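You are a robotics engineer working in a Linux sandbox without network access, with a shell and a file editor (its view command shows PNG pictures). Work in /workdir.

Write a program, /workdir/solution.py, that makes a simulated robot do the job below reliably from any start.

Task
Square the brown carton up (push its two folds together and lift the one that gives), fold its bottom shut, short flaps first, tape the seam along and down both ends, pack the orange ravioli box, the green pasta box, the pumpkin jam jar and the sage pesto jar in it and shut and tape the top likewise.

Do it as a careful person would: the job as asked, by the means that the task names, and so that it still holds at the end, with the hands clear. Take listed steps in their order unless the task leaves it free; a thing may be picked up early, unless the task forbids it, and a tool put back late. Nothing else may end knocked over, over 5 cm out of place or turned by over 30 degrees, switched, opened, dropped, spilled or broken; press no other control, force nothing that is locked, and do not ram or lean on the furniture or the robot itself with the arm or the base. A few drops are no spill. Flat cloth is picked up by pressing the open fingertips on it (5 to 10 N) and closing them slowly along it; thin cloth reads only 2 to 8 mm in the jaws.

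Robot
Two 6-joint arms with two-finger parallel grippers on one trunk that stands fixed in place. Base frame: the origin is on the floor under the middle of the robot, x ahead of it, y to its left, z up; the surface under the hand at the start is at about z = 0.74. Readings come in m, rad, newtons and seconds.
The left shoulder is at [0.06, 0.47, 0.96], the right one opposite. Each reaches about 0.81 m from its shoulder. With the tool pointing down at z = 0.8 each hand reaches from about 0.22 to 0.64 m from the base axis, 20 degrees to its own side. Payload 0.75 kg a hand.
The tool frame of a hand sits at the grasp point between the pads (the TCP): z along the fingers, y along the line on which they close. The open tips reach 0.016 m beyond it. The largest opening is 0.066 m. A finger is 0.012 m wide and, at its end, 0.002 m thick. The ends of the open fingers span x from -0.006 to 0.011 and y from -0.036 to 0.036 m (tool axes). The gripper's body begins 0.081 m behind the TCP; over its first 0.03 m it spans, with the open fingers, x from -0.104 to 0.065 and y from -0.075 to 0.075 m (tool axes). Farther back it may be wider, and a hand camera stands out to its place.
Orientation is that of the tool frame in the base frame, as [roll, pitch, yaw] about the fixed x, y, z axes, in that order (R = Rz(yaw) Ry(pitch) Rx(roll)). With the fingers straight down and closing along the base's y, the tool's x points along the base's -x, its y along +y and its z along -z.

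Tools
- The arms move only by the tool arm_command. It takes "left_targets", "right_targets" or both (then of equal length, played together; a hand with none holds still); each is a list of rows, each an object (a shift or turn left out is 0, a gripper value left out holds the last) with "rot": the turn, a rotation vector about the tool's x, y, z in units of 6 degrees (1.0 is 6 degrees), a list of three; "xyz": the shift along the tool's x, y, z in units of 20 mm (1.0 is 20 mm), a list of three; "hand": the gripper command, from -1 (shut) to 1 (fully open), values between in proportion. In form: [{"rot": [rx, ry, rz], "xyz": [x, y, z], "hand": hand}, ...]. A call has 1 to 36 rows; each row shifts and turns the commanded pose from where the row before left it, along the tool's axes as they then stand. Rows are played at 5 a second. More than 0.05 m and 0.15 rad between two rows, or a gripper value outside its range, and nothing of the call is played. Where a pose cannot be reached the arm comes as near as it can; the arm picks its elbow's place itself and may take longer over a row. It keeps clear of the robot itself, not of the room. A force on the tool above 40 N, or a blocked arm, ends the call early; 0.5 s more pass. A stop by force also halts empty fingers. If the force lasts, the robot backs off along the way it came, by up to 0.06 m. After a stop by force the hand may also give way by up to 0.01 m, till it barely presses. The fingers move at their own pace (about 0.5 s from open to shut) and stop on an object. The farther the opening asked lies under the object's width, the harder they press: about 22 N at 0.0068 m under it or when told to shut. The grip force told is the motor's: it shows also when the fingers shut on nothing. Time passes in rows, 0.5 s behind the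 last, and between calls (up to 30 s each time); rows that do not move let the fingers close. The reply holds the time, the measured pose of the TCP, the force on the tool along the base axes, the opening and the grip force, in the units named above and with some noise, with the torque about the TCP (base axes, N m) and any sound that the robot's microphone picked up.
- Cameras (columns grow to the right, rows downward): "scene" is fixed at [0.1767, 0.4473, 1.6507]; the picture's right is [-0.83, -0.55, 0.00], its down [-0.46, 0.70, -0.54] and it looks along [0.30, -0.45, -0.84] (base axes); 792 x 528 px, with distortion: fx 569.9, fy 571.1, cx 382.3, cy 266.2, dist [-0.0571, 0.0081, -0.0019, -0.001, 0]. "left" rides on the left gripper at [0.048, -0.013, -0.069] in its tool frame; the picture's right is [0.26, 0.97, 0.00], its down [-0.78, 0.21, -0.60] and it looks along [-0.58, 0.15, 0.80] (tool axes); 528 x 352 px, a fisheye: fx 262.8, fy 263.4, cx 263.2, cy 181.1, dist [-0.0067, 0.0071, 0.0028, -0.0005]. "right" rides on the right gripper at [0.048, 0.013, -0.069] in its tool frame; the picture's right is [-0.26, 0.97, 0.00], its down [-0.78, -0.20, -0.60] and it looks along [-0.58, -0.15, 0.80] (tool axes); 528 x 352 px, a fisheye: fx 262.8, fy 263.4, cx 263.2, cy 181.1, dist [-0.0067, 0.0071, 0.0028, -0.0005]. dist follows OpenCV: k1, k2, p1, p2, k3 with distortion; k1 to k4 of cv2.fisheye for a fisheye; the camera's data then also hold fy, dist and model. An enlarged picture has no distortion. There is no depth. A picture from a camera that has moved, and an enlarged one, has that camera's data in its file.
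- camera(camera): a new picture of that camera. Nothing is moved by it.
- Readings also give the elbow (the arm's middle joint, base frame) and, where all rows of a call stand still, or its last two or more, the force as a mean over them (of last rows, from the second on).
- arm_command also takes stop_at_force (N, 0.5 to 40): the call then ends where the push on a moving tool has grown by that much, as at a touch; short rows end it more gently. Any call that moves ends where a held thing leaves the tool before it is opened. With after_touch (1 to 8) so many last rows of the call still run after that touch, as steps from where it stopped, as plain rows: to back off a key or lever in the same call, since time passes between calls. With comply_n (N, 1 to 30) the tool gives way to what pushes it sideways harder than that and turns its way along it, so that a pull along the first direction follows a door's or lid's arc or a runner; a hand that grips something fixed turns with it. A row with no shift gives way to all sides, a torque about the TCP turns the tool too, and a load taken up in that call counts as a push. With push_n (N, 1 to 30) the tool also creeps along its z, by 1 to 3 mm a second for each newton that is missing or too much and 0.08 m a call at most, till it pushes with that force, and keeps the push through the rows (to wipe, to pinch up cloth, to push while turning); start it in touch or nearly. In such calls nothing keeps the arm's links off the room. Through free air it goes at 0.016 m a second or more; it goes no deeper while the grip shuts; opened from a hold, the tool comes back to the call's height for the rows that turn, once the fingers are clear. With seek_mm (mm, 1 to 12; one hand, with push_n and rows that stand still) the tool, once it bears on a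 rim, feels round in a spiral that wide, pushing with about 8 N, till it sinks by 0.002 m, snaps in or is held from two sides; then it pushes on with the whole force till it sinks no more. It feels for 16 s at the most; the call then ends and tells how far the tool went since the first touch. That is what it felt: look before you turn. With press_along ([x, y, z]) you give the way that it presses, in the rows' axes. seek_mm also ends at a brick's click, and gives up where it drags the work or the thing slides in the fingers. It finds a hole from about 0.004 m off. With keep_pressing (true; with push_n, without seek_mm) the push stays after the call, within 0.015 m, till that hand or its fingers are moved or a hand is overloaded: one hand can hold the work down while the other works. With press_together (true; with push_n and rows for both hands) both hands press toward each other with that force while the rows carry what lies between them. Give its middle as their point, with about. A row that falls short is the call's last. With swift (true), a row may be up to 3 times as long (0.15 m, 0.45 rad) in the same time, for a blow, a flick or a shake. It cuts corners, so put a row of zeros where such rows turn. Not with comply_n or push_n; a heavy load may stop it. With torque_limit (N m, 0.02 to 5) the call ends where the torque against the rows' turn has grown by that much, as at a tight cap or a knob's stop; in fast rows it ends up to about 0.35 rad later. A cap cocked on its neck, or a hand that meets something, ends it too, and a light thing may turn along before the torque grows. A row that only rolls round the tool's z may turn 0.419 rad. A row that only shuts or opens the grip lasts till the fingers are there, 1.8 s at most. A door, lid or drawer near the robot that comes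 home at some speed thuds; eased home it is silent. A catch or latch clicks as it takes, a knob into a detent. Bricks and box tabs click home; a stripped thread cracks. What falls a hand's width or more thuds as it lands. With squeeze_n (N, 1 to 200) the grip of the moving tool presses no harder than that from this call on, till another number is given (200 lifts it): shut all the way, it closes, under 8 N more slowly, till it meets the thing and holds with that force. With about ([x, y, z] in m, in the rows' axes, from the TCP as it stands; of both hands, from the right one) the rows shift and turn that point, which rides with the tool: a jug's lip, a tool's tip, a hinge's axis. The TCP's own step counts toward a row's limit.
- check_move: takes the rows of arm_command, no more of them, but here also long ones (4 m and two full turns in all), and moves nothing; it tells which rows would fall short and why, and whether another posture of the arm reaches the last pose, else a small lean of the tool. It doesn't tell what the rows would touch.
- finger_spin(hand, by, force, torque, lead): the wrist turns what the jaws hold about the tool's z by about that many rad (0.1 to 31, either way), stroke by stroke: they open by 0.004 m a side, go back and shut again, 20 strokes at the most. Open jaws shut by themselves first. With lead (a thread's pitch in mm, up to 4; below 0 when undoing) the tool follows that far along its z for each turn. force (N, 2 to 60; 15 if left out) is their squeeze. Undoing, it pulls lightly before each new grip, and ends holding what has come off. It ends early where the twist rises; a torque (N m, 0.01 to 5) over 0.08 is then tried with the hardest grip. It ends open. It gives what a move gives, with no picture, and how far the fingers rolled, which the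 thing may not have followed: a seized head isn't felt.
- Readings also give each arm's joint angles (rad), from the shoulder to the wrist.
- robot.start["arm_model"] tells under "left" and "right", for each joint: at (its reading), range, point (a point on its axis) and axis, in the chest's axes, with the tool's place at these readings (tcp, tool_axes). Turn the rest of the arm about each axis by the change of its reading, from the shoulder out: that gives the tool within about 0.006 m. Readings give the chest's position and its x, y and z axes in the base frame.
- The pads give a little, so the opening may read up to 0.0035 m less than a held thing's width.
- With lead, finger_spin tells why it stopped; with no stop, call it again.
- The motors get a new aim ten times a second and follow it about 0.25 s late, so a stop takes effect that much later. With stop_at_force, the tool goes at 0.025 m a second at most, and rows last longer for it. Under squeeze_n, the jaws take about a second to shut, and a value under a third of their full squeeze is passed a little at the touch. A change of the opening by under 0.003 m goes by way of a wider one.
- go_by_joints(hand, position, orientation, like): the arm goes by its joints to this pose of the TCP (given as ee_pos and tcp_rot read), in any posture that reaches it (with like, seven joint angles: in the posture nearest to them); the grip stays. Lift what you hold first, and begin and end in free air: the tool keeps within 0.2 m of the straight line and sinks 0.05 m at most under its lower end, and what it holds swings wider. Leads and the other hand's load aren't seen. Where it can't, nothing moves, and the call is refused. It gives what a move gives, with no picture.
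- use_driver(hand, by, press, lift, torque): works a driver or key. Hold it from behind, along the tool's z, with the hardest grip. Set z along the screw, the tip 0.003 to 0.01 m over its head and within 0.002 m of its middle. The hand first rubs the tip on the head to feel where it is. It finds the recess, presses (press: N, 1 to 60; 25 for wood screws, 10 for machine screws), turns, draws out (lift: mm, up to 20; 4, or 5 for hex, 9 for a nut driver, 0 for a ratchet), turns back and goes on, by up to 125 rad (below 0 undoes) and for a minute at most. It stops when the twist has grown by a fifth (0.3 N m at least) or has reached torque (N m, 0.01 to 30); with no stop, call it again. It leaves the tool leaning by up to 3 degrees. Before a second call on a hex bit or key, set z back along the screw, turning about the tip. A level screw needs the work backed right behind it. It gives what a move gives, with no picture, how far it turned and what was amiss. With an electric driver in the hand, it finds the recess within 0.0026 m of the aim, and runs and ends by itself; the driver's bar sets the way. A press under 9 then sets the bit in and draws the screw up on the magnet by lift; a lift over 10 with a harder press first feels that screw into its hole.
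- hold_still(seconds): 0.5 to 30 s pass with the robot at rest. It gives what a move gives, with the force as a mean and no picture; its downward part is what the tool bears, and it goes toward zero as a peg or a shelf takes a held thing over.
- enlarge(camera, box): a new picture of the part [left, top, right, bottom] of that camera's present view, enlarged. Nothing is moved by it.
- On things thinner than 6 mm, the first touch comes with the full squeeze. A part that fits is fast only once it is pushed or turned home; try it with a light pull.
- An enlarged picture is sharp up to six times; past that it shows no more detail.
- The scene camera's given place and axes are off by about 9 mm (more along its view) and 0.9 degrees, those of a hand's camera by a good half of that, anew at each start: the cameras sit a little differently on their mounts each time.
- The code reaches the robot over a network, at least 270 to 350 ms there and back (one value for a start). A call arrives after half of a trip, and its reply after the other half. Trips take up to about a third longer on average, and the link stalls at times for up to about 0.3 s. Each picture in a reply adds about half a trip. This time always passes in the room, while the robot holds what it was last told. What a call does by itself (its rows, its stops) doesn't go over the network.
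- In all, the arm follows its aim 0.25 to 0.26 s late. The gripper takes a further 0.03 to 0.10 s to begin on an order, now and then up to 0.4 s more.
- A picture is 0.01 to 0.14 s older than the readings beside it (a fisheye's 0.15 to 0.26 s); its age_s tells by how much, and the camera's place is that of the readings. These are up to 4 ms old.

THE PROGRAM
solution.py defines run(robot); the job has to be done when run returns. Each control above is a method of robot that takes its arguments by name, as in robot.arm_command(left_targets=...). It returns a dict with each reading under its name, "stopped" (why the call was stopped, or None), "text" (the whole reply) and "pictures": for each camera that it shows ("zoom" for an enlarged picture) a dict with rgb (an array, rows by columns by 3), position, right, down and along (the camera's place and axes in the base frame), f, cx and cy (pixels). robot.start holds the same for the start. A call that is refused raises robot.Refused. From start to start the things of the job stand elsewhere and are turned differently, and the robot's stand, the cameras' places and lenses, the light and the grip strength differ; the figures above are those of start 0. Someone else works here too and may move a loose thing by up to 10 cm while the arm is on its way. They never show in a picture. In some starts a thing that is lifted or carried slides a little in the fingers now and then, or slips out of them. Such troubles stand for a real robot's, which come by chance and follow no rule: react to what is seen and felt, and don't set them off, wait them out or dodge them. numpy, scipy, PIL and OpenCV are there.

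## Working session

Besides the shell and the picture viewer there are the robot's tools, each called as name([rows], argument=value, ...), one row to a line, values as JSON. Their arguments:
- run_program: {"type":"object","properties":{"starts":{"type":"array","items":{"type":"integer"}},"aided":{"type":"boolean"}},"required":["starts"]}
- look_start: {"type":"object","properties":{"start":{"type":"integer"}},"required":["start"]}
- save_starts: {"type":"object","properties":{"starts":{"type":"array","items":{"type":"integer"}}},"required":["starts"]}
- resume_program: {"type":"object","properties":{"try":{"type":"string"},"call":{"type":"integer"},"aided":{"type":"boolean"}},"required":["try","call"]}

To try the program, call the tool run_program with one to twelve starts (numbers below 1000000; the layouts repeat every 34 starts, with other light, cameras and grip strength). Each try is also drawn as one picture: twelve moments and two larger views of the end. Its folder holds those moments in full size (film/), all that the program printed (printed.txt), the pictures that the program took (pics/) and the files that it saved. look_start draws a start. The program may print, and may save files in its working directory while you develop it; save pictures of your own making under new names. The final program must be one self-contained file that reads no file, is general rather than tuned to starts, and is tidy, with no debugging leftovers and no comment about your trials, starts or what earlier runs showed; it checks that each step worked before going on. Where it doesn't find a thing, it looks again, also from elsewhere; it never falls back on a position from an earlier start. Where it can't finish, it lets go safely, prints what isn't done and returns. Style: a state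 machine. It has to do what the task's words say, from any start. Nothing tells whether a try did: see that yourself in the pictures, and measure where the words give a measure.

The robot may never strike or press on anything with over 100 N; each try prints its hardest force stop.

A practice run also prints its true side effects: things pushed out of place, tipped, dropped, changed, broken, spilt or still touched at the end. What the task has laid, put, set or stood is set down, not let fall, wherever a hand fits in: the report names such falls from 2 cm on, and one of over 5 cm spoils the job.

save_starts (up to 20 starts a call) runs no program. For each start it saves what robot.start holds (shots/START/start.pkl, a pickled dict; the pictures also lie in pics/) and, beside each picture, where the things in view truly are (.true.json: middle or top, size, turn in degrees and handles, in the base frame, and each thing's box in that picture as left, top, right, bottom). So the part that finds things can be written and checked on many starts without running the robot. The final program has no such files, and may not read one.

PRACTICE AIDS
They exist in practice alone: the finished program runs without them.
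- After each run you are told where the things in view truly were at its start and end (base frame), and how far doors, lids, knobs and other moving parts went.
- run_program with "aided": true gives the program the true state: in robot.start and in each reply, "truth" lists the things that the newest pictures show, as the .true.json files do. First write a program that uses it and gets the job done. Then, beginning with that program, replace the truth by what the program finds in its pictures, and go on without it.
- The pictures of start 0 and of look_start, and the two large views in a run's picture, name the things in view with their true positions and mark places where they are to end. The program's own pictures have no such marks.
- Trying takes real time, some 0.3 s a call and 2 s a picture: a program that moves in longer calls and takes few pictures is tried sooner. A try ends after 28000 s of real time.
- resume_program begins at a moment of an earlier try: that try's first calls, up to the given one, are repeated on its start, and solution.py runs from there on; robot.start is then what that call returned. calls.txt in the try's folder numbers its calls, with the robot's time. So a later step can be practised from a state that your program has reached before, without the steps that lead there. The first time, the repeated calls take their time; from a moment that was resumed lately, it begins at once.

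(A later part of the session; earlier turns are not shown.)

```bash
cd /workdir; cat src/c_moves.py; sed -n 1,300p src/d_job.py
```

```text
# ------------------------------------------------------------------------------- hands on the carton

SQUEEZE = 13
GRIP_DEPTH = 0.019                          # from the top of a good down to the fingertips
HALF = LENGTH / 2 + CARD                    # from the carton's middle to the outside of an end wall
GUN_GRIP = np.array([-0.05, -0.0167, 0])    # on the handle, in the gun's axes
HELD_GUN = turn(Z, 180) @ turn(Y, 47) @ np.diag([-1.0, 1, -1])      # the hanging gun's axes, in the tool's axes
HELD_ROLLER = np.array([0.137, 0.038, 0.14])
ROLLED_OVER = np.array([0, 0, 1.3, 0, 1.4, 2.8])


def lifted(pair, height):
    return [aim and aim.moved(Z * height) for aim in pair]


def raised(pair, z=CLEAR):
    return [aim and aim.moved(Z * max(0, z - aim.point[2])) for aim in pair]


def samples(path, count=12):
    return [path(s) for s in np.linspace(0, 1, count + 1)]


def resting(arm):
    return Aim([0.27, 0.42 * arm.side, 1.05], leaning(-X, 0), opening=OPEN)


def corner_at(diagonal):
    """The angle to which the carton's corners have opened when its two folds are a diagonal apart."""
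    return np.degrees(np.arccos((diagonal ** 2 - LENGTH ** 2 - WIDTH ** 2) / (2 * LENGTH * WIDTH)))


def on_flat(flat, up, force=0.0):
    """A fingertip of each hand on the flat carton."""
    return [Aim(at_height(flat.point(0, along), TABLE + 0.011 + up), leaning(np.sign(along) * flat.v, lean), -Z * force, 0.0)
            for along, lean in ((0.155, 25), (-0.09, 5))]


def on_folds(fold, v, angle, tilt, force):
    """Both hands in the grooves of the folds of a carton opened to an angle, its left fold lifted by a tilt."""
    slope = angle - tilt
    crease = fold - v * LENGTH
    left = crease + LENGTH * (v * cos(tilt) + Z * sin(tilt)) - Z * 0.008 * ramp(tilt, 0, 10)
    right = at_height(crease - v * (WIDTH * cos(slope) + 0.011), TABLE + WIDTH * sin(slope) - mix(0.005, 0.012, ramp(angle, 45, 65)))
    push = unit(left - right) * force
    return (Aim(left, leaning(v, np.clip(max(slope - 33, tilt - 10), 22, 52)), -0.6 * push, 0.04),
            Aim(right, leaning(-v, max(15, tilt - 30)), push, 0.04))


def on_corner(held, side, corner, gap=0.0):
    """The shut left fingertips on the left wall, across from the middle of the long wall that is held (1: the far one)."""
    point = held.point(-side * 0.12 * sin(corner), side * 0.12 * cos(corner) + HALF + gap, 0.025)
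    return Aim(point, leaning(held.v, 36), opening=0.0), None


def on_ends(box, gap=0.0, force=0.0):
    """The open fingertips of both hands against the end walls."""
    normal = turn(Z, box.corner - 90) @ box.v
    return [Aim(box.point(0, side * LENGTH / 2, 0.02) + side * normal * (CARD + 0.004 + gap), leaning(side * normal, 31),
                -side * box.v * force, OPEN) for side in (1, -1)]


def on_pivots(place, roll, gap=0.0, force=0.0):
    """The shut fingertips edge on against the end walls, rolled about the level line through a place."""
    pair = []
    for side, first, last in ((1, 22, 31), (-1, 26, 36)):
        slope = mix(first, last, roll / 180) * cos(roll) - side * 8 * sin(roll)
        axes = turn(place.v, -roll) @ leaning(side * place.v, 90 - slope) @ turn(Z, -90)
        pair.append(Aim(place.point(0, side * (HALF + 0.001 + gap)), axes, -side * place.v * force, 0.0))
    return pair


def by_flap(place, tilt, slant, opening=None):
    """The right jaws across the edge of a long flap, which is level at a tilt of 0 and upright at 90."""
    axes = place.axes @ turn(Y, tilt) @ tool_axes([cos(slant), sin(slant), 0], -Y)
    return None, Aim(place.middle, axes, opening=opening)


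def on_flap(hinge, inward, angle, radius, off):
    """A point off the outer face of a flap that is folded inward from upright by an angle."""
    return hinge + radius * (Z * cos(angle) + inward * sin(angle)) + off * (Z * sin(angle) - inward * cos(angle))


def on_short_flaps(box, angle, off):
    """The shut fingers on both short flaps, turned so that they pass between the long ones."""
    pair, radius = [], np.interp(angle, [55, 90, 138], [0.044, 0.035, 0.046])
    for side in (1, -1):
        axes = leaning(side * box.v, mix(32, 17, ramp(angle, 80, 145))) @ turn(Z, -90 * side)
        hinge = box.point(0, side * LENGTH / 2, HEIGHT / 2 - CARD)
        pair.append(Aim(on_flap(hinge, -side * box.v, angle, radius, off), axes, opening=0.0))
    return pair


def on_far_flap(box, angle, off):
    """The nearer fingertip of the open left hand on the far flap."""
    hinge = box.point(WIDTH / 2 + 0.034, 0.06 + 0.015 * ramp(angle, 60, 90), HEIGHT / 2)
    point = on_flap(hinge, -box.u, angle, mix(0.054, 0.046, ramp(angle, 30, 90)), off)
    return Aim(point, leaning(box.v, 36 + 6 * ramp(angle, 60, 90)), opening=OPEN), None


def on_near_flap(box, angle, off):
    """Both right fingertips on the near flap."""
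    point = on_flap(box.point(-WIDTH / 2, 0.03, HEIGHT / 2), box.u, angle, mix(0.06, 0.05, ramp(angle, 30, 90)), off)
    return None, Aim(point, leaning(-box.u, mix(22, 38, ramp(angle, 0, 60))), opening=OPEN)


def outside(hand, box, angle):
    """A hand well outside its long flap, which stands at an angle."""
    return [aim and aim.moved(side * 0.04 * ramp(-angle, 5, 55) * box.u)
            for aim, side in zip(hand(box, angle - 15, 0.018), (1, -1))]


def between_short_flaps(box, up, opening):
    """The right fingers in the gap between the short flaps' ends, clear of both long flaps."""
    return Aim(box.point(-0.034, 0, HEIGHT / 2 + up), leaning(-box.u, 0), opening=opening)


def in_long_flaps(box, angle, off):
    """The shut fingers inside the long flaps, bent outward by an angle: the left at the near one."""
    near, far = (on_flap(box.point(side * WIDTH / 2, along, HEIGHT / 2), side * box.u, angle, 0.054, off)
                 for side, along in ((-1, 0.035), (1, 0.005)))
    return Aim(near, leaning(box.v, 46), opening=0.0), Aim(far, leaning(-box.v, 25), opening=0.0)


def astride_seam(box, angle, off):
    """The left fingertips across the left end of the seam, the farther one on the far flap."""
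    opening = mix(OPEN, 0.052, ramp(angle, 50, 90))
    point = on_flap(box.point(WIDTH / 2 - opening / 2, 0.08, HEIGHT / 2), -box.u, angle, 0.048, off)
    return Aim(point, leaning(box.v, 42), opening=opening), None


def beside_seam(box, off):
    """The shut left fingers on the far flap, leant out of the tape gun's way."""
    point = box.point(0.052, 0.02, HEIGHT / 2 + CARD + off)
    return Aim(point, leaning(turn(Z, 50) @ box.u, 50), opening=0.0), None


def with_gun(box, along, up, rake):
    """The tape gun's roller over the seam, up from the carton's top; the handle is raked forward by an angle.

    The gun can swivel in the jaws to one side, so it is leant to the other, where its handle lies on the camera.
    """
    nose = -Z * cos(rake) - box.v * sin(rake)
    lean = np.interp(along, [-HALF, -0.1, 0.1, HALF], [0, 2, 6, 10])
    axes = np.column_stack([nose, np.cross(-box.u, nose), -box.u]) @ turn(Y, lean) @ HELD_GUN.T
    return Aim(box.point(0, along, HEIGHT / 2 + CARD + up), axes)


def on_gun(arm, gun):
    """The jaws from above across the tape gun's handle, rolled over so that the camera is on the side of its nose."""
    aim = Aim(gun.point(*GUN_GRIP) - Z * (TIP[2] + 0.001), leaning(gun.u, 0), opening=0.05)
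    beyond = max(0, arm.solve(aim, ROLLED_OVER)[5] - 3.0)
    return Aim(aim.point, turn(Z, np.degrees(beyond)) @ aim.axes, opening=0.05)


def hand_corners(aim):
    """The outermost points of the fingers, the gripper's rail, its motor and its camera."""
    corners = [[x, y, -0.091] for x in (-0.022, 0.022) for y in (-0.075, 0.075)]
    corners += [[x, y, -0.1] for x in (-0.112, 0.065) for y in (-0.021, 0.021)]
    corners += [[0, side * y, z] for side in (-1, 1) for y, z in ((0.036, 0), (0.05, -0.05))]
    return aim.point + np.array(corners) @ aim.axes.T


def on_good(good, side, lean, sideways=0.0):
    """The open jaws across a good, the wrist leant toward a side that is square to the closing line."""
    axes = leaning(side, lean) @ turn(X, sideways)
    point = at_height(good.middle, good.middle[2] + good.size[2] / 2 - GRIP_DEPTH - 0.004 * sin(lean) - 0.02 * sin(abs(sideways)))
    return Aim(point + level(axes[:, 2]) * 0.008, axes, opening=OPEN)


def in_carton(box, good, across, along, lean, tilt):
    """The right hand with a good just over the carton's floor, the wrist tilted away from the nearer end wall."""
    axes = turn(box.u, np.copysign(tilt, along)) @ leaning(-box.u, lean)
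    height = good.size @ [abs(sin(lean)) / 2, sin(tilt) / 2, cos(tilt)] - GRIP_DEPTH * cos(tilt)
    return Aim(at_height(box.point(across, along), TABLE + 2 * CARD + height + 0.001), axes)


# ----------------------------------------------------------------------------------------- the job

PINCH = HEIGHT / 2 + FLAP - 0.022           # from the carton's middle to where a flap is pinched
PIVOT = 0.026                               # from the middle of an end wall toward the top, where it balances
WALL = HALF + ROLLER                        # from the carton's middle to the roller on an end wall
BERTHS = {"orange ravioli box": (0.003, 0.066, -4, 22), "green pasta box": (0.003, -0.066, -4, 22),
          "pumpkin jam jar": (0.034, 0, 6, 0), "sage pesto jar": (-0.028, 0, -14, 0)}     # across, along, lean, tilt


class Job:
    """The state machine. Each state is a method that returns the name of the next one."""

    def __init__(self, robot):
        self.rig = Rig(robot)
        self.left, self.right = self.rig.arms
        self.eyes = Eyes(self.rig)
        self.state = "survey"
        self.box = None
        self.tries = {}
        self.packed = []
        self.twist = 0.0                    # by how much the right jaws turn a flap that they grip
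        self.spring = {1: 4.0, -1: 4.0}     # by how much the corners spring back, either way

    def step(self):
        self.state = getattr(self, self.state)()

    def park(self):
        self.rig.rise(CLEAR)
        self.rig.enter([resting(arm) for arm in self.rig.arms])

    def find_carton(self):
        self.box = self.eyes.carton(self.box)
        return self.box

    def retry(self, what, limit):
        self.tries[what] = self.tries.get(what, 0) + 1
        if self.tries[what] > limit:
            raise Trouble(f"no success with: {what}")

    # Squaring the carton up

    def survey(self):
        self.box = Carton(Place([0.4, -0.2, 0], 0), LYING, 2)
        self.find_carton()
        self.board, self.gun = self.eyes.board_and_gun()
        self.edge = self.eyes.table_edge(self.box)
        self.spot = choose_spot(self.board, self.edge)
        return "draw_near"

    def draw_near(self):
        """Slide the flat carton to where both hands reach its folds with ease."""
        rig, flat = self.rig, self.box
        goal = choose_flat_place(rig, flat, self.board, self.edge)
        self.note("goal", goal.middle - flat.middle, goal.yaw - flat.yaw)
        if not flat.near(goal, 0.005, 1):
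            above = on_flat(flat, 0.02)
            rig.enter(raised(above, 0.92), above, on_flat(goal, 0))
            rig.reach(above, pace=0.025)
            rig.bear(on_flat(flat, 0), 9)
            ups = [arm.point[2] - aim.point[2] for arm, aim in zip(rig.arms, on_flat(flat, 0))]
            rig.insist(lambda s: [aim.moved(Z * up, -6 * Z) for aim, up in zip(on_flat(flat.toward(goal, s), 0), ups)],
                       2, 0.01, learn=0)
            rig.go(on_flat(goal, 0.03), learn=1.0)
            self.box = goal
            self.find_carton()
        return "square_up"

    def square_up(self):
        """The left hand is the stop; the right one pushes its fold toward it, and both bend the corners far over."""
        rig, box = self.rig, self.box
        self.retry("squaring up", 10)
        fold = at_height(box.point(0, (LENGTH + WIDTH * cos(box.corner)) / 2), TABLE)
        left, right = on_folds(fold, box.v, box.corner, 0, 0)
        beside = Aim(fold + 0.013 * box.v + 0.014 * Z, left.axes, opening=0.04), right.moved(-0.014 * box.v)
        beside = raised(beside, TABLE + 0.014)
        rig.enter(raised(beside, 0.92), beside)
        rig.reach(lifted(beside, 0.025), pace=0.025)
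        self.eyes.glance()
        rig.reach(beside)
        if box.corner < 12:
            fold, angle = self.crack(beside)
        else:
            rig.bear((beside[0].moved(-0.012 * Z), None), 8.5)
            fold, angle = self.left.point, box.corner
        if angle is None or not self.crease(fold, angle):
            rig.go([arm.aim.moved(0.03 * arm.side * box.v + 0.01 * Z) for arm in rig.arms], pace=SLOW)
        self.find_carton()
        return "stand_up" if self.box.corner > 67 else "square_up" if self.box.corner > 12 else "draw_near"

    def crack(self, beside):
        """Push the flat carton's folds together and lift the right one; the left fold, and the angle it gave by."""
        rig, v = self.rig, self.box.v
        if not rig.bear(lifted(beside, -0.012), 8.5):
            return None, None
        left, right = (Aim(arm.point, aim.axes) for arm, aim in zip(rig.arms, beside))
        floor = right.point[2]
        rig.go((left.moved(NONE, -5 * Z), right.moved(0.006 * Z)), pace=SLOW)
        rig.reach((None, right.moved(0.0038 * Z)), within=0.002)
        right = right.moved(v * ((left.point - right.point) @ v - 0.378) + 0.0038 * Z)
        for _ in range(3):
            rig.go((None, right.moved(-0.008 * v)), pace=SLOW, learn=0.7)
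            rig.go((None, right.moved(NONE, 5 * v)), pace=SLOW, learn=0.7)
            self.note("planted", self.right.point[2] - floor, (self.left.point - self.right.point) @ v)
            if abs(self.right.point[2] - floor - 0.004) < 0.002:
                break
        rig.go((left.moved(NONE, -6 * v - 9 * Z), right.moved(NONE, 14 * v)), pace=SLOW)
        push = np.clip(14 + 0.9 * (21 + self.right.force @ v), 10, 26)
        rig.go((None, right.moved(NONE, push * v)), pace=SLOW)
        self.note("span", push, self.left.point - left.point, self.right.point - right.point, self.left.force, self.right.force)
        span = (self.left.point - self.right.point) @ v
        right = right.moved(v * ((self.right.point - right.point) @ v))

        def lifting(height, more=0):
            point = right.point + Z * height + v * (span - np.sqrt(span ** 2 - height ** 2))
            return None, Aim(point, right.axes, (push + more) * unit(left.point - point))
        if self.left.point[2] < left.point[2] + 0.002 and rig.go(*map(lifting, (0.03, 0.06, 0.095)), pace=0.004):
            given = span - norm(self.left.point - self.right.point)
            self.note("given", given, self.right.point[2] - floor, self.left.force, self.right.force)
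            if 0.004 < given < 0.022:
                rig.go(lifting(0.1, 8), pace=0.004)
                given = span - norm(self.left.point - self.right.point)
                self.note("given", given)
            if given > 0.011 and self.left.point[2] < left.point[2] + 0.006:
                return at_height(self.left.point, left.point[2] + 0.001), corner_at(LENGTH + WIDTH - given)
            rig.go((left, lifting(0.05, -8)[1]), pace=SLOW)
        rig.go(*[(left, lifting(0.005, more)[1]) for more in (-10, -push - 10)], pace=SLOW)
        return None, None

    def crease(self, fold, angle):
        """Bend the corners far past square and keep them there, so that they spring back to about square."""
        rig, v = self.rig, self.box.v

        def opening(s):
            now = mix(angle, 138, s)
            return on_folds(fold, v, now, 62 * ramp(now, 58, 138), mix(5, 3, ramp(now, 70, 100)))

        def easing(s):
            left, right = on_folds(fold, v, mix(138, 96, s), mix(62, 12, s), 2 * (1 - s))
            return left, right.moved(Z * 0.014 * ramp(s, 0.3, 1), right.force)
        if not (rig.go(opening(0), pace=SLOW) and rig.follow(lambda s: opening(0.55 * s), 0.012)
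                and rig.insist(lambda s: opening(0.55 + 0.45 * s), 2, 0.012, learn=0.5)):
            return False
        self.note("deep", norm(self.left.point - self.right.point))
        rig.wait(100)
        rig.insist(easing, 3, 0.01, learn=0.5)
        self.note("eased", self.left.force, self.right.force)
        rig.go((self.left.aim.moved(0.018 * v - 0.004 * Z), None), pace=0.004)
        rig.go((self.left.aim.moved(0.02 * v + 0.03 * Z), self.right.aim.moved(-0.03 * v + 0.01 * Z)), pace=SLOW)
        rig.go((self.left.aim.moved(0.02 * v + 0.04 * Z), self.right.aim.moved(-0.02 * v + 0.04 * Z)), learn=1.0)
        self.box = Carton(Place(fold - v * (HALF + 0.02), self.box.yaw), LYING, 78)
        return True

    def stand_up(self):
        """Lift the carton by its upper bottom flap, and stand it on its top flaps."""
        rig = self.rig
        box, goal = self.box, Place(at_height(self.spot.middle - 0.015 * Y + 0.01 * X, ON_FLAPS), 15)
        top = WIDTH * sin(box.corner) + CARD
        grasp = Place(at_height(box.point(-PINCH, -WIDTH / 2 * cos(box.corner)), TABLE + top), box.yaw)
        end = Place(goal.point(WIDTH / 2, 0, PINCH), goal.yaw)

        def swung(s, slant):
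            tilt = mix(15, 95, s)
            height = max(top + 0.018, 0.231 * sin(min(tilt - 6, 58)) + top * cos(min(tilt - 6, 58)) + 0.006 * s)
            place = Place(at_height(mix(grasp.middle, end.middle, s), TABLE + height), mix(box.yaw, end.yaw, ramp(s, 0.5, 1)))
            return by_flap(place, tilt, slant)
        slant = max(range(0, 31, 6), key=lambda slant: self.right.room([swung(s, slant)[1] for s in np.linspace(0, 1, 9)]))
        before = by_flap(Place(grasp.point(-0.045, 0, 0.012), box.yaw), 15, slant, OPEN)
        rig.enter(lifted(before, 0.1), before, *samples(lambda s: swung(s, slant)))
        rig.reach(before, pace=0.025)
        rig.reach(by_flap(Place(grasp.point(up=0.004), box.yaw), 15, slant, OPEN))
        self.note("astride", slant)
        rig.go(by_flap(Place(grasp.point(0.003, 0, 0.018), box.yaw), 15, slant, 0.0), pace=0.003)
        rig.grip(self.right, 0.0, 3)
        rig.follow(lambda s: swung(0.5 * s, slant), learn=0.7)
        rig.follow(lambda s: swung(0.5 + 0.5 * s, slant), learn=0.7)
        self.note("swung", self.right.opening)
        rig.go(lifted(by_flap(end, 93, slant), 0.012), pace=0.01, learn=0.7)
        rig.go(lifted(by_flap(end, 90, slant), -0.003), pace=SLOW)
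        self.note("down")
        rig.grip(self.right, 0.04)
        self.box = Carton(goal, ON_FLAPS, box.corner)
        return "line_up"

    def line_up(self):
        """Bring the carton to the work spot, with its corners square."""
        box = self.find_carton()
        for tries in range(9):
            if not (box.near(self.spot, 0.028 + 0.002 * tries, 7) and gun_stretch(box) < 0.574 + 0.0015 * tries
                    and gap_between(outline(box, WIDTH / 2 + CARD, HALF), outline(self.board, 0.1, 0.15)) > 0.008):
                (self.shift if box.stance == ON_FLAPS else self.slide)(box.at(self.spot))
            elif abs(box.corner - 91) > 3 + tries / 3 and box.stance == ON_FLAPS:
                self.true_up(1 if box.corner < 90 else -1)
            else:
                return "fold_short_flap"
            box = self.box
        raise Trouble("the carton does not line up")

    def by_long_flap(self, wall, along=0.0):
        """The right jaws on an upright long flap, turned back by what they were seen to twist the carton."""
        return by_flap(Place(wall.point(0, along, PINCH), wall.yaw - self.twist), 90, 0)[1]

    def shift(self, goal):
        """Lift the open carton by its near flap, and set it down at a goal."""
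        rig = self.rig
        grasp, end = ((None, self.by_long_flap(box.long_wall(-1))) for box in (self.box, goal))
        rig.enter((None, grasp[1].moved(0.07 * Z).opened(OPEN)), end)
        rig.reach(lifted(grasp, 0.04), grasp)
        rig.grip(self.right, 0.0, 3)
        rig.go(lifted(grasp, 0.018), lifted(end, 0.018), pace=0.01, learn=1.0)
        rig.go(lifted(end, -0.003), pace=SLOW)
        rig.grip(self.right, 0.04)
        self.box = goal
        self.twist = np.clip(self.twist + self.find_carton().yaw - goal.yaw, -9, 9)

    def true_up(self, side):
        """Hold one long flap and push the other long wall along, a little past square, for the corners spring back."""
        rig, box = self.rig, self.box
        held = box.long_wall(side)
        grasp = self.by_long_flap(held, -0.04).opened(OPEN)
        beside = on_corner(held, side, box.corner, 0.03)[0]
        rig.enter((beside.moved(0.14 * Z + 0.02 * held.v), grasp.moved(0.07 * Z)), (beside, grasp))
        rig.reach((beside, grasp.moved(0.04 * Z)), (beside, grasp), pace=0.025)
        rig.grip(self.right, 0.0, 3)
        rig.insist(lambda s: on_corner(held, side, mix(box.corner - 10 * side, 91 + self.spring[side] * side, s)), 2, SLOW)
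        self.note("pushed")
        rig.go(on_corner(held, side, 90 - 10 * side, 0.02), pace=SLOW)
        rig.grip(self.right, 0.04)
        self.box = Carton(Place(held.point(-side * WIDTH / 2), held.yaw), ON_FLAPS, 91, box.flaps)
        self.spring[side] = np.clip(self.spring[side] + side * (91 - self.find_carton().corner), -3, 15)

    # Shutting one end

    def fold_short_flap(self):
        """One hand folds a short flap far over, the right one first; the other keeps the light carton from sliding."""
        rig, box = self.rig, self.box
        standing = [k for k in (1, 0) if box.flaps[2 + k] < 64]
        if not standing:
            return "fold_far_flap"
        self.retry("short flaps", 8)

        def hands(angle, off, gap):
            pair = on_ends(box, gap)
            pair[standing[0]] = on_short_flaps(box, angle, off)[standing[0]]
            return pair

        def folding(s):
            angle = 138 * ramp(s, 0.1, 1)
            return hands(angle, mix(0.028, 0.004, ramp(s, 0, 0.2)), 0)
        wide = hands(0, 0.028, 0.028)
        rig.enter(raised(wide), wide, *samples(folding, 36))
        rig.reach(wide, pace=0.025)
        rig.go(folding(0), pace=SLOW, learn=0.7)
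        if not rig.insist(folding, 5, 0.009):
            raise Trouble("a short flap jams")
        self.note("bent")
        rig.wait(8)
        rig.follow(lambda s: hands(mix(138, 92, s), 0.004 + 0.02 * s * s, 0.02 * ramp(s, 0.5, 1)), 0.012, learn=1.0)
        box.flaps[2 + standing[0]] = 80
        self.find_carton()
        return "fold_short_flap"

    def fold(self, pair, angle, force):
        """Shut a long flap that stands at an angle, with a hand at pair(angle, distance from the flap), and bear on it."""
        def path(s):
            now = mix(angle - 15, 80, s)
            return pair(now, mix(0.018, 0.004, ramp(now, angle, max(35, angle + 10))))
        rig = self.rig
        rig.go(path(0), pace=0.009)
        for part in range(5):
            moved = rig.follow(lambda s: path((part + s) / 5), 0.009, learn=0.6)
            self.note("fold", *[arm.force for arm in rig.arms])
            if not moved or max(norm(arm.point - arm.aim.point) for arm in rig.arms) > 0.019:
                raise Trouble("a long flap jams")
        rig.bear(pair(90, 0.01), force, 0.03)

    def fold_far_flap(self):
        """The short flaps spring up and would jam the far one, so the right hand holds them down meanwhile."""
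        rig, box = self.rig, self.box
        self.retry("long flaps", 6)
        far, tuck = box.flaps[1], box.flaps[:2].max() < 28
        edge = FLAP * cos(box.flaps[2:].min()) - CARD
        start = outside(on_far_flap, box, far)[0], between_short_flaps(box, edge + 0.02, 0.035) if tuck else None
        rig.enter(raised(start), start, (on_far_flap(box, 90, 0)[0], start[1]))
        rig.reach(start, pace=0.025)
        if tuck:
            rig.go((None, between_short_flaps(box, edge - 0.013, 0.035)), pace=SLOW, learn=1.0)
            rig.grip(self.right, OPEN)
            self.note("clamped", self.right.opening, self.right.force, self.right.point - box.point(up=HEIGHT / 2))
            for up in np.linspace(edge - 0.013, -0.023, 5)[1:]:
                rig.go((None, between_short_flaps(box, up, OPEN)), pace=0.004, learn=0.6)
                self.note("held", self.right.opening, self.right.force, self.right.point - box.point(up=HEIGHT / 2))
                if self.right.force[2] > 25:
                    break
        self.fold(lambda angle, off: on_far_flap(box, angle, off), far, 15)
        self.note("far", self.left.point - on_far_flap(box, 90, 0.004)[0].point)
        if tuck:
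            rig.grip(self.right, 0.03)
        box.flaps[1:] = 90
```

```bash
cd /workdir; sed -n 300,700p src/d_job.py
```

```text
        box.flaps[1:] = 90
        self.box = self.eyes.carton(box, [self.right])
        if self.box.flaps[1] < 78:
            raise Trouble("the far flap is not shut")
        return "fold_near_flap"

    def fold_near_flap(self):
        """The left hand still bears on the far flap, which keeps the short ones down and the carton in place."""
        rig, box = self.rig, self.box
        start = outside(on_near_flap, box, box.flaps[0])
        rig.enter(raised(start), start, on_near_flap(box, 90, 0))
        rig.reach(start, pace=0.025)
        self.fold(lambda angle, off: on_near_flap(box, angle, off), box.flaps[0], 13)
        self.note("near", self.right.point - on_near_flap(box, 90, 0.004)[1].point)
        return "hold_flaps"

    def hold_flaps(self):
        """The left hand takes over both long flaps, so that the right one is free for the tape gun."""
        rig, box = self.rig, self.box
        rig.grip(self.right, 0.02)
        rig.follow(lambda s: on_far_flap(box, mix(90, 35, s), 0.004 + 0.02 * s * s), 0.012, learn=1.0)
        above = astride_seam(box, 25, 0.015)
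        rig.reach(lifted(on_far_flap(box, 35, 0.024), 0.04), lifted(above, 0.02), above)
        self.note("above")
        rig.insist(lambda s: astride_seam(box, mix(25, 83, s), mix(0.015, 0.007, ramp(s, 0, 0.3))), 3, SLOW)
        rig.bear(astride_seam(box, 90, 0.011), 20, 0.03)
        rig.go((None, self.right.aim.moved(0.04 * Z)), pace=0.01, learn=1.0)
        box.flaps[:] = 90
        self.box = self.eyes.carton(box, [self.right])
        if self.box.flaps[:2].min() < 78:
            raise Trouble("the long flaps are not shut")
        return "fetch_gun"

    def fetch_gun(self):
        rig, right = self.rig, self.right
        gun = self.eyes.gun(self.gun)
        grip = on_gun(right, gun)
        rig.swing((None, right.solve(grip.moved(0.16 * Z), ROLLED_OVER)), (None, grip.opening))
        rig.reach((None, grip.moved(0.07 * Z)), pace=0.025)
        self.eyes.snap("right")
        rig.reach((None, grip))
        rig.grip(right, 0.0, 6, squeeze_n=12)
        rig.go((None, grip.moved(0.11 * Z + 0.025 * gun.u).opened(None)), pace=0.012)
        rig.go((None, grip.moved(0.26 * Z + 0.025 * gun.u).opened(0.0)), learn=1.0)
        rig.grip(right, 0.0, 3, squeeze_n=200)
        self.eyes.snap("right")
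        self.note("gun up", right.opening)
        return "tape_start"

    def at_seam(self, along, up, rake):
        """The right hand's aim for a station of the roller."""
        return with_gun(self.box, along, up, rake).moved(self.lead + self.box.u * 0.011 * ramp(along, 0.04, WALL))

    def sight(self, along, up, rake):
        """Show the roller to the left hand's camera, and lead the right hand by what the roller is off."""
        self.rig.reach((None, self.at_seam(along, up, rake)))
        miss = self.right.point - self.eyes.roller(self.box, self.right.point - self.lead)
        self.lead = miss - self.box.v * (self.box.v @ miss)
        self.note("lead", self.lead @ self.box.axes)

    def dab(self, aim, normal, first, limit):
        """Press the roller on till tape is heard to come off the roll; how far off the face that was, or None."""
        rig, heard, opening = self.rig, self.rig.sounds.count("rip"), self.right.opening
        for off in np.arange(first, limit, -0.003):
            moved = rig.go((None, aim.moved(normal * off, -normal)), pace=SLOW, learn=0.5)
            if rig.sounds.count("rip") > heard:
                return off
            if not moved or self.right.opening > opening + 0.002 or self.right.force @ normal > 27 - 16 * normal[2]:
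                break
        self.note("miss", off, self.right.opening - opening)
        return None

    def dabs(self, stations, normal, stand_off, search=(0,)):
        """Dab the tape on one face at each station, the first time also beside it if need be; how often it stuck."""
        rig, first, limit, count = self.rig, stand_off - 0.004, -0.033, 0
        for station in stations:
            for aside in search[:1 if count else None]:
                aim = self.at_seam(*station).moved(aside * self.box.u)
                rig.reach((None, aim.moved(normal * stand_off)), within=0.004)
                off = self.dab(aim, normal, first, limit)
                self.note(str([round(x * 1000) if abs(x) < 1 else round(x) for x in station]) + f" {int(off is not None)}{'SNAP' * rig.sounds.count('snap')}", off or 0, aside)
                if off is not None:
                    count, first, limit, stand_off = count + 1, off + 0.009, off - 0.021, off + 0.022
                rig.go((None, aim.moved(normal * stand_off)), pace=0.01, learn=1.0)
                if off is not None:
                    self.lead = self.lead + aside * self.box.u
                    break
        return count

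    def tape_start(self):
        rig, box = self.rig, self.box
        self.lead = NONE
        self.right.work_at(HELD_ROLLER)
        rig.enter(*[(None, self.at_seam(*station)) for station in (
            (-WALL - 0.04, 0.08, 0), (-WALL, -0.05, -55), (0, 0, 18), (WALL, 0, 68))])
        rig.travel((None, self.at_seam(-WALL - 0.02, 0.05, -55)))
        self.sight(-WALL - 0.02, 0.035, -55)
        rig.travel((None, self.at_seam(-WALL - 0.03, 0.02, -55)))
        rig.sounds = ""
        if not self.dabs([(-WALL, up, -55) for up in (-0.042, -0.025, -0.009)], -box.v, 0.028, (0, 0.015, -0.015)):
            raise Trouble("no tape sticks to the first end wall")
        rig.travel((None, self.at_seam(-WALL - 0.014, -0.008, -10)), (None, self.at_seam(-WALL - 0.012, 0.035, 0)))
        self.sight(-0.1, 0.036, 18)
        self.dabs([(along, ROLLER, 18) for along in (-0.094, -0.068)], Z, 0.018)
        self.sight(-0.042, 0.03, 18)
        if not self.dabs([(along, ROLLER, 18) for along in (-0.042, -0.016)], Z, 0.014):
            raise Trouble("no tape sticks to the flaps")
        self.sight(-0.016, 0.03, 18)
        return "hold_beside"

    def hold_beside(self):
        rig, box = self.rig, self.box
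        rig.go((self.left.aim.moved(0.05 * Z), None), pace=0.012, learn=1.0)
        rig.reach(beside_seam(box, 0.05), beside_seam(box, 0.015))
        rig.bear(beside_seam(box, 0.004), 18)
        return "tape_end"

    def tape_end(self):
        rig = self.rig
        self.dabs([(along, ROLLER, 18) for along in (0.012, 0.04, 0.068, 0.092, 0.112)], Z, 0.014)
        rig.travel((None, self.at_seam(WALL + 0.03, 0.04, 30)), (None, self.at_seam(WALL + 0.04, 0.012, 68)), learn=1.0)
        self.dabs([(WALL, up, 68) for up in (-0.004, -0.021, -0.038)], self.box.v, 0.036, (0, 0.015, -0.015))
        return "cut"

    def cut(self):
        self.rig.travel(*[(None, self.at_seam(*station)) for station in (
            (WALL + 0.04, -0.04, 60), (WALL + 0.045, 0.03, 35), (WALL + 0.045, 0.11, 20))])
        self.note("cut")
        return "return_gun"

    def return_gun(self):
        """The gun hangs nose down in the jaws, and swings level as the nose comes to bear on the table."""
        rig, right, grip = self.rig, self.right, on_gun(self.right, self.gun)
        rig.go((self.left.aim.moved(0.05 * Z), None), pace=0.012, learn=1.0)
        rig.rise(CLEAR, [self.left])
        rig.enter((resting(self.left), None))
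        rig.rise(CLEAR - 0.03, [right])
        right.work_at(TIP)
        rig.swing((None, right.solve(grip.moved(0.33 * Z), ROLLED_OVER)))
        self.note("over")
        rig.reach((None, grip.moved(0.17 * Z + 0.05 * self.gun.u).opened(None)))
        rig.go((None, grip.moved(0.1 * Z + 0.025 * self.gun.u).opened(None)), pace=0.01)
        self.note("nose")
        rig.go((None, grip.moved(0.04 * Z + 0.004 * self.gun.u).opened(None)), (None, grip.opened(None)), pace=0.01)
        self.note("laid")
        rig.grip(right, 0.05)
        rig.go((None, grip.moved(0.08 * Z)), learn=1.0)
        self.eyes.gun(self.gun)
        self.find_carton()
        return "turn_over" if self.box.stance == ON_FLAPS else None

    def slide(self, goal):
        """Take the carton between both hands, and bring it to a goal."""
        rig, box = self.rig, self.box
        wide = on_ends(box, 0.03)
        rig.enter(raised(wide), wide, *samples(lambda s: on_ends(box.toward(goal, s))))
        rig.reach(wide, on_ends(box, 0.018), pace=0.025)
        rig.go(on_ends(box), on_ends(box, -0.003, 10), pace=SLOW)
        gap = (self.left.point - self.right.point) @ box.v / 2 - HALF - 0.004
        self.note("clamped", gap)

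        def carried(s):
            return lifted(on_ends(box.toward(goal, ramp(s, 0.1, 0.9)), gap, 10), 0.01 * min(ramp(s, 0, 0.1), ramp(s, 1, 0.9)))
        if not rig.insist(carried, 3, 0.01, learn=0.6):
            raise Trouble("sliding stopped")
        self.note("slid")
        rig.go(on_ends(goal, gap), on_ends(goal, gap + 0.025), pace=SLOW, learn=1.0)
        self.box = goal

    def turn_over(self):
        """Take the carton between two fingertips, and roll both hands half a turn."""
        rig = self.rig
        goal = choose_packing_place(self.gun, self.board, self.edge)
        self.slide(self.box.at(goal))
        box = self.find_carton()
        first, last = Place(box.point(up=-PIVOT), box.yaw), Place(goal.point(up=PIVOT - 0.002), goal.yaw)

        def rolled(s, gap, force=SQUEEZE):
            place, high = first.toward(last, ramp(s, 0.15, 0.85)), min(ramp(s, 0, 0.15), 1 - ramp(s, 0.85, 1))
            return on_pivots(Place(at_height(place.middle, mix(place.middle[2], 0.91, high)), place.yaw),
                             180 * ramp(s, 0.1, 0.87), gap, force)
        wide = rolled(0, 0.03, 0)
        self.park()
        rig.enter(raised(rolled(0, 0.07, 0), 0.9), wide, *samples(lambda s: rolled(s, 0), 24))
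        rig.reach(wide, rolled(0, 0.018, 0), pace=0.025)
        rig.go(rolled(0, 0, 0), rolled(0, -0.003), pace=SLOW)
        gap = (self.left.point - self.right.point) @ box.v / 2 - HALF - 0.001
        self.note("clamped", gap, self.left.force, self.right.force)
        for part in range(4):
            if not rig.follow(lambda s: rolled((part + s) / 4, gap), 0.012, learn=0.6):
                raise Trouble("turning stopped")
            self.note("rolled", norm(self.left.point - self.right.point))
        rig.go(rolled(1, gap, 0), rolled(1, gap + 0.025, 0), pace=SLOW, learn=1.0)
        self.box = Carton(goal, UPRIGHT)
        self.park()
        return "spread_flap"

    def spread_flap(self):
        """The hand is wider than the carton, so the far flap is bent out of its way; the left holds the near one."""
        rig = self.rig
        box = self.find_carton()
        if box.flaps[1] < -42:
            return "next_good"
        self.retry("spreading", 3)
        first = -box.flaps[1] - 5
        start = in_long_flaps(box, -box.flaps[0], -CARD / 2)[0].opened(OPEN), in_long_flaps(box, first, 0.018)[1]
        rig.enter(raised(start), start, (start[0], in_long_flaps(box, 100, 0)[1]))
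        rig.reach(lifted(start, 0.04), start, pace=0.025)
        rig.grip(self.left, 0.0, 4)
        rig.insist(lambda s: (None, in_long_flaps(box, mix(first, 105, ramp(s, 0.1, 1)), mix(0.018, 0.002, ramp(s, 0, 0.2)))[1]),
                   4, 0.009)
        self.note("spread")
        rig.wait(6)
        rig.follow(lambda s: (None, in_long_flaps(box, mix(105, 50, s), 0.002 + 0.02 * s * s)[1]), 0.012, learn=1.0)
        rig.grip(self.left, 0.04)
        box.flaps[1] = -58
        return "spread_flap"

    # Packing

    def next_good(self):
        waiting = [name for name in BERTHS if name not in self.packed]
        if not waiting:
            return "line_up"
        self.find_carton()
        self.goods = self.eyes.goods(waiting, self.board)
        self.good = self.goods[waiting[0]]
        self.retry(waiting[0], 7)
        return "pack" if packing_grasp(self.right, self.good, self.box)[0] < 0.03 else "bring_near"

    def pick(self, arm, choose):
        """Grip the good that is due, looking at it on the way down; the grasp, or None if it was missed."""
        rig, grasp = self.rig, choose(self.good)
        rig.enter(rig.only(arm, raised([grasp.moved(-0.1 * grasp.axes[:, 2])], 0.99)[0]), rig.only(arm, grasp))
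        for back in (0.1, 0.045):
            rig.reach(rig.only(arm, grasp.moved(-back * grasp.axes[:, 2])), pace=0.025)
            self.good = self.eyes.good(self.good, arm)
            grasp = choose(self.good)
        rig.reach(rig.only(arm, grasp.moved(-0.03 * grasp.axes[:, 2])), within=0.002)
        rig.go(rig.only(arm, grasp), pace=SLOW)
        rig.grip(arm, 0.0, 5)
        self.note("gripped", arm.opening)
        if abs(arm.opening - self.good.size[1]) > 0.007:
            rig.grip(arm, OPEN)
            return None
        return grasp.opened(None)

    def bring_near(self):
        """The left hand sets the good down where the right one gets at it."""
        rig, left = self.rig, self.left
        grasp = self.pick(left, lambda good: fetching_grasp(left, good, self.box)[1])
        if grasp:
            others = [good for name, good in self.goods.items() if name != self.good.name]
            goal, release = choose_relay(rig, self.good, grasp, others, self.box, self.board, self.edge)
            self.note("relay", goal.middle, goal.yaw)
            if rig.go((grasp.moved(0.075 * Z), None), (release.moved(0.08 * Z), None), learn=1.0):
                rig.reach((release.moved(0.02 * Z), None))
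                rig.go((release.moved(-0.002 * Z), None), pace=0.004)
            rig.grip(left, OPEN)
            rig.go((left.aim.moved(-0.05 * left.aim.axes[:, 2]), None), learn=1.0)
        return "next_good"

    def pack(self):
        rig, right = self.rig, self.right
        grasp = self.pick(right, lambda good: packing_grasp(right, good, self.box)[1])
        if not grasp:
            return "next_good"
        berth = in_carton(self.box, self.good, *BERTHS[self.good.name])
        entry = berth.moved(-self.box.v * self.box.local(berth.point - 0.09 * berth.axes[:, 2])[1])
        above = raised([entry], 0.99)[0]
        if rig.go((None, raised([grasp], 0.99)[0]), learn=1.0) and rig.swing((None, right.solve(above, right.planned))):
            rig.reach((None, above.moved(-0.03 * Z)))
            self.eyes.snap("right")
            rig.go((None, entry.moved(0.015 * Z)), (None, berth.moved(0.008 * Z)), (None, berth), pace=0.01)
            self.note("in")
            self.packed.append(self.good.name)
        rig.grip(right, OPEN)
        rig.go((None, berth.moved(-0.04 * berth.axes[:, 2])), (None, entry.moved(0.07 * Z)), pace=0.01, learn=1.0)
        self.note("out")
        return "next_good"


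def outline(place, half_u, half_v):
    return np.array([place.point(a * half_u, b * half_v) for a, b in ((1, 1), (-1, 1), (-1, -1), (1, -1))])


def gap_between(one, other):
    """Width of the widest strip along a side that parts two rectangles; below zero where they overlap."""
    normals = [unit(level(corners[0] - corners[k])) for corners in (one, other) for k in (1, 3)]
    return max(max((one @ n).min() - (other @ n).max(), (other @ n).min() - (one @ n).max()) for n in normals)


def gun_stretch(box):
    """How far the right arm has to stretch to tape both end walls."""
    arm = Arm("right")
    arm.work = HELD_ROLLER
    return max(arm.stretch(with_gun(box, *station)) for station in ((-WALL - 0.02, 0.02, -55), (WALL + 0.03, 0, 68)))


def choose_spot(board, edge):
    """Where to shut and tape the carton: off the board, on the table, and with both its ends in the gun's reach."""
    def cost(spot):
        gap = gap_between(outline(spot, WIDTH / 2 + CARD, HALF), outline(board, 0.1, 0.15))
        x, y = spot.middle[:2]
        return norm([x - 0.355, y + 0.15 + 0.4 * (x - 0.35)]) + 10 * max(0, 0.02 - gap) + 5 * max(0, edge + 0.085 - x)
    return min((Place([x, y, TABLE], 43.5 - 75 * (x - 0.35) + 100 * (y + 0.15))
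                for x in np.arange(0.335, 0.42, 0.01) for y in np.arange(-0.22, -0.12, 0.005)), key=cost)


def choose_flat_place(rig, flat, board, edge):
    """The nearest place for the flat carton at which both hands get at its folds, and it can rise past the robot."""
    def cost(place):
        corners = outline(place, 0.126, 0.185)
        gap = gap_between(corners, outline(board, 0.1, 0.15))
        room = gap_between(outline(Place(place.point(0, 0.185), place.yaw), 0.02, 0.02), outline(board, 0.1, 0.15))
        left = rig.left.stretch(Aim(at_height(place.point(0, 0.2), TABLE), leaning(place.v, 19)))
        right = rig.right.stretch(Aim(at_height(place.point(0, -0.2), TABLE), leaning(-place.v, 15)))
        return (norm(place.middle - flat.middle) + 0.002 * abs(place.yaw - flat.yaw) + 5 * max(0, left - 0.545)
                + 2 * max(0, 0.3 - right) + 0.015 * max(0, place.yaw - 18) + 6 * max(0, 0.02 - gap, 0.015 - room)
                + 3 * max(0, edge + 0.07 - place.middle[0]) + 6 * max(0, 0.19 - corners[:, 0].min()))
    others = [Place(flat.middle + [x, y, 0], flat.yaw + yaw) for x in np.arange(-0.09, 0.061, 0.015)
              for y in np.arange(-0.03, 0.121, 0.015) for yaw in range(-24, 31, 6)]
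    best = min(others, key=cost)
    return flat.at(best) if cost(best) < cost(flat) - 0.04 else flat


def choose_packing_place(gun, board, edge):
    """Where to fill the carton: square to both hands, and far enough right to leave room beside it."""
    def cost(place):
        carton = outline(place, WIDTH / 2 + CARD, HALF)
        return (norm(level(place.middle - [0.385, -0.215, 0])) + 5 * max(0, edge + 0.075 - place.middle[0])
                + 10 * max(0, 0.035 - gap_between(carton, outline(gun, 0.154, 0.063)))
                + 10 * max(0, 0.03 - gap_between(carton, outline(board, 0.1, 0.15))))
    return min((Place([x, y, UPRIGHT], 8) for x in np.arange(0.365, 0.43, 0.01) for y in np.arange(-0.235, -0.12, 0.01)),
               key=cost)


def crowding(aim, box):
    """How far a hand comes into the room that the open carton needs."""
    points = box.local(hand_corners(aim))
    across = WIDTH / 2 + 0.02 + FLAP * (points[:, 2] > 0) * (points[:, 0] > 0)
    inside = np.minimum(across - np.abs(points[:, 0]), HALF + 0.02 - np.abs(points[:, 1]))
    return max(0, inside.max())


def grip_sides(arm, good):
    """The level directions to which the hand's camera may point when it grips a good."""
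    if good.round:
        return [turn(Z, yaw) @ unit(level(arm.shoulder - good.middle)) for yaw in (0, 30, -30)]
    return [good.u, -good.u]


def packing_grasp(arm, good, box):
    """What speaks against the right hand's taking a good as it stands, and the best grasp."""
    def cost(aim):
        roll = abs(arm.postures(aim)[0][5])
        return 10 * max(0, arm.stretch(aim) - 0.59) + 2 * crowding(aim, box) + 0.003 * roll + max(0, roll - 2.6)
    best = min((on_good(good, side, 0) for side in grip_sides(arm, good)), key=cost)
    return cost(best), best


def fetching_grasp(arm, good, box):
    """What speaks against a hand's fetching a good, and its grasp: as upright as its reach and the carton allow."""
    def cost(option):
        side, lean, sideways = option
        aim = on_good(good, *option)
        return (max(0, arm.stretch(aim) - 0.575) + 2 * crowding(aim, box) + 0.00005 * lean + 0.0003 * abs(sideways)
                + 0.00004 * sideways ** 2 - 0.002 * side @ unit(arm.shoulder - good.middle))
    best = min(((side, lean, sideways) for side in grip_sides(arm, good) for lean in range(0, 41, 5)
                for sideways in range(-28, 29, 4)), key=cost)
    return cost(best), on_good(good, *best)


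def choose_relay(rig, good, grasp, others, box, board, edge):
    """A free place for a good that both hands reach, and the left hand's aim for setting it down there."""
    def option(x, y, spin):
        on_board = np.all(np.abs(board.local([x, y, 0])[:2]) < [0.1, 0.15])
        goal = Good(good.name, [x, y, TABLE + BOARD * on_board + good.size[2] / 2], good.yaw + spin)
        return goal, Aim(goal.middle + turn(Z, spin) @ (grasp.point - good.middle), turn(Z, spin) @ grasp.axes)

    def cost(candidate):
        goal, release = candidate
        corners = outline(goal, *good.size[:2] / 2)
        clear_of_rim = max(gap_between(corners, outline(board, 0.1, 0.15)),
                           ([0.1, 0.15] - np.abs(board.local(corners)[:, :2])).min())
        nearest = min([gap_between(corners, outline(other, *other.size[:2] / 2)) for other in others] + [1])
        return (3 * max(0, rig.right.stretch(on_good(goal, -Y, 0)) - 0.565) + packing_grasp(rig.right, goal, box)[0]
                + 4 * max(0, rig.left.stretch(release) - 0.575) + 4 * crowding(release, box)
                + 0.8 * max(0, 0.012 - clear_of_rim) + 6 * max(0, 0.035 - nearest)
                + 6 * max(0, edge + 0.04 - goal.middle[0]) + 0.05 * abs(goal.middle[0] - 0.36)
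                + 0.02 * max(0, abs(rig.left.postures(release)[0][5]) - 1.2))
    return min((option(x, y, spin) for x in np.arange(0.28, 0.43, 0.02) for y in np.arange(-0.03, 0.11, 0.02)
                for spin in range(-90, 91, 30)), key=cost)
```

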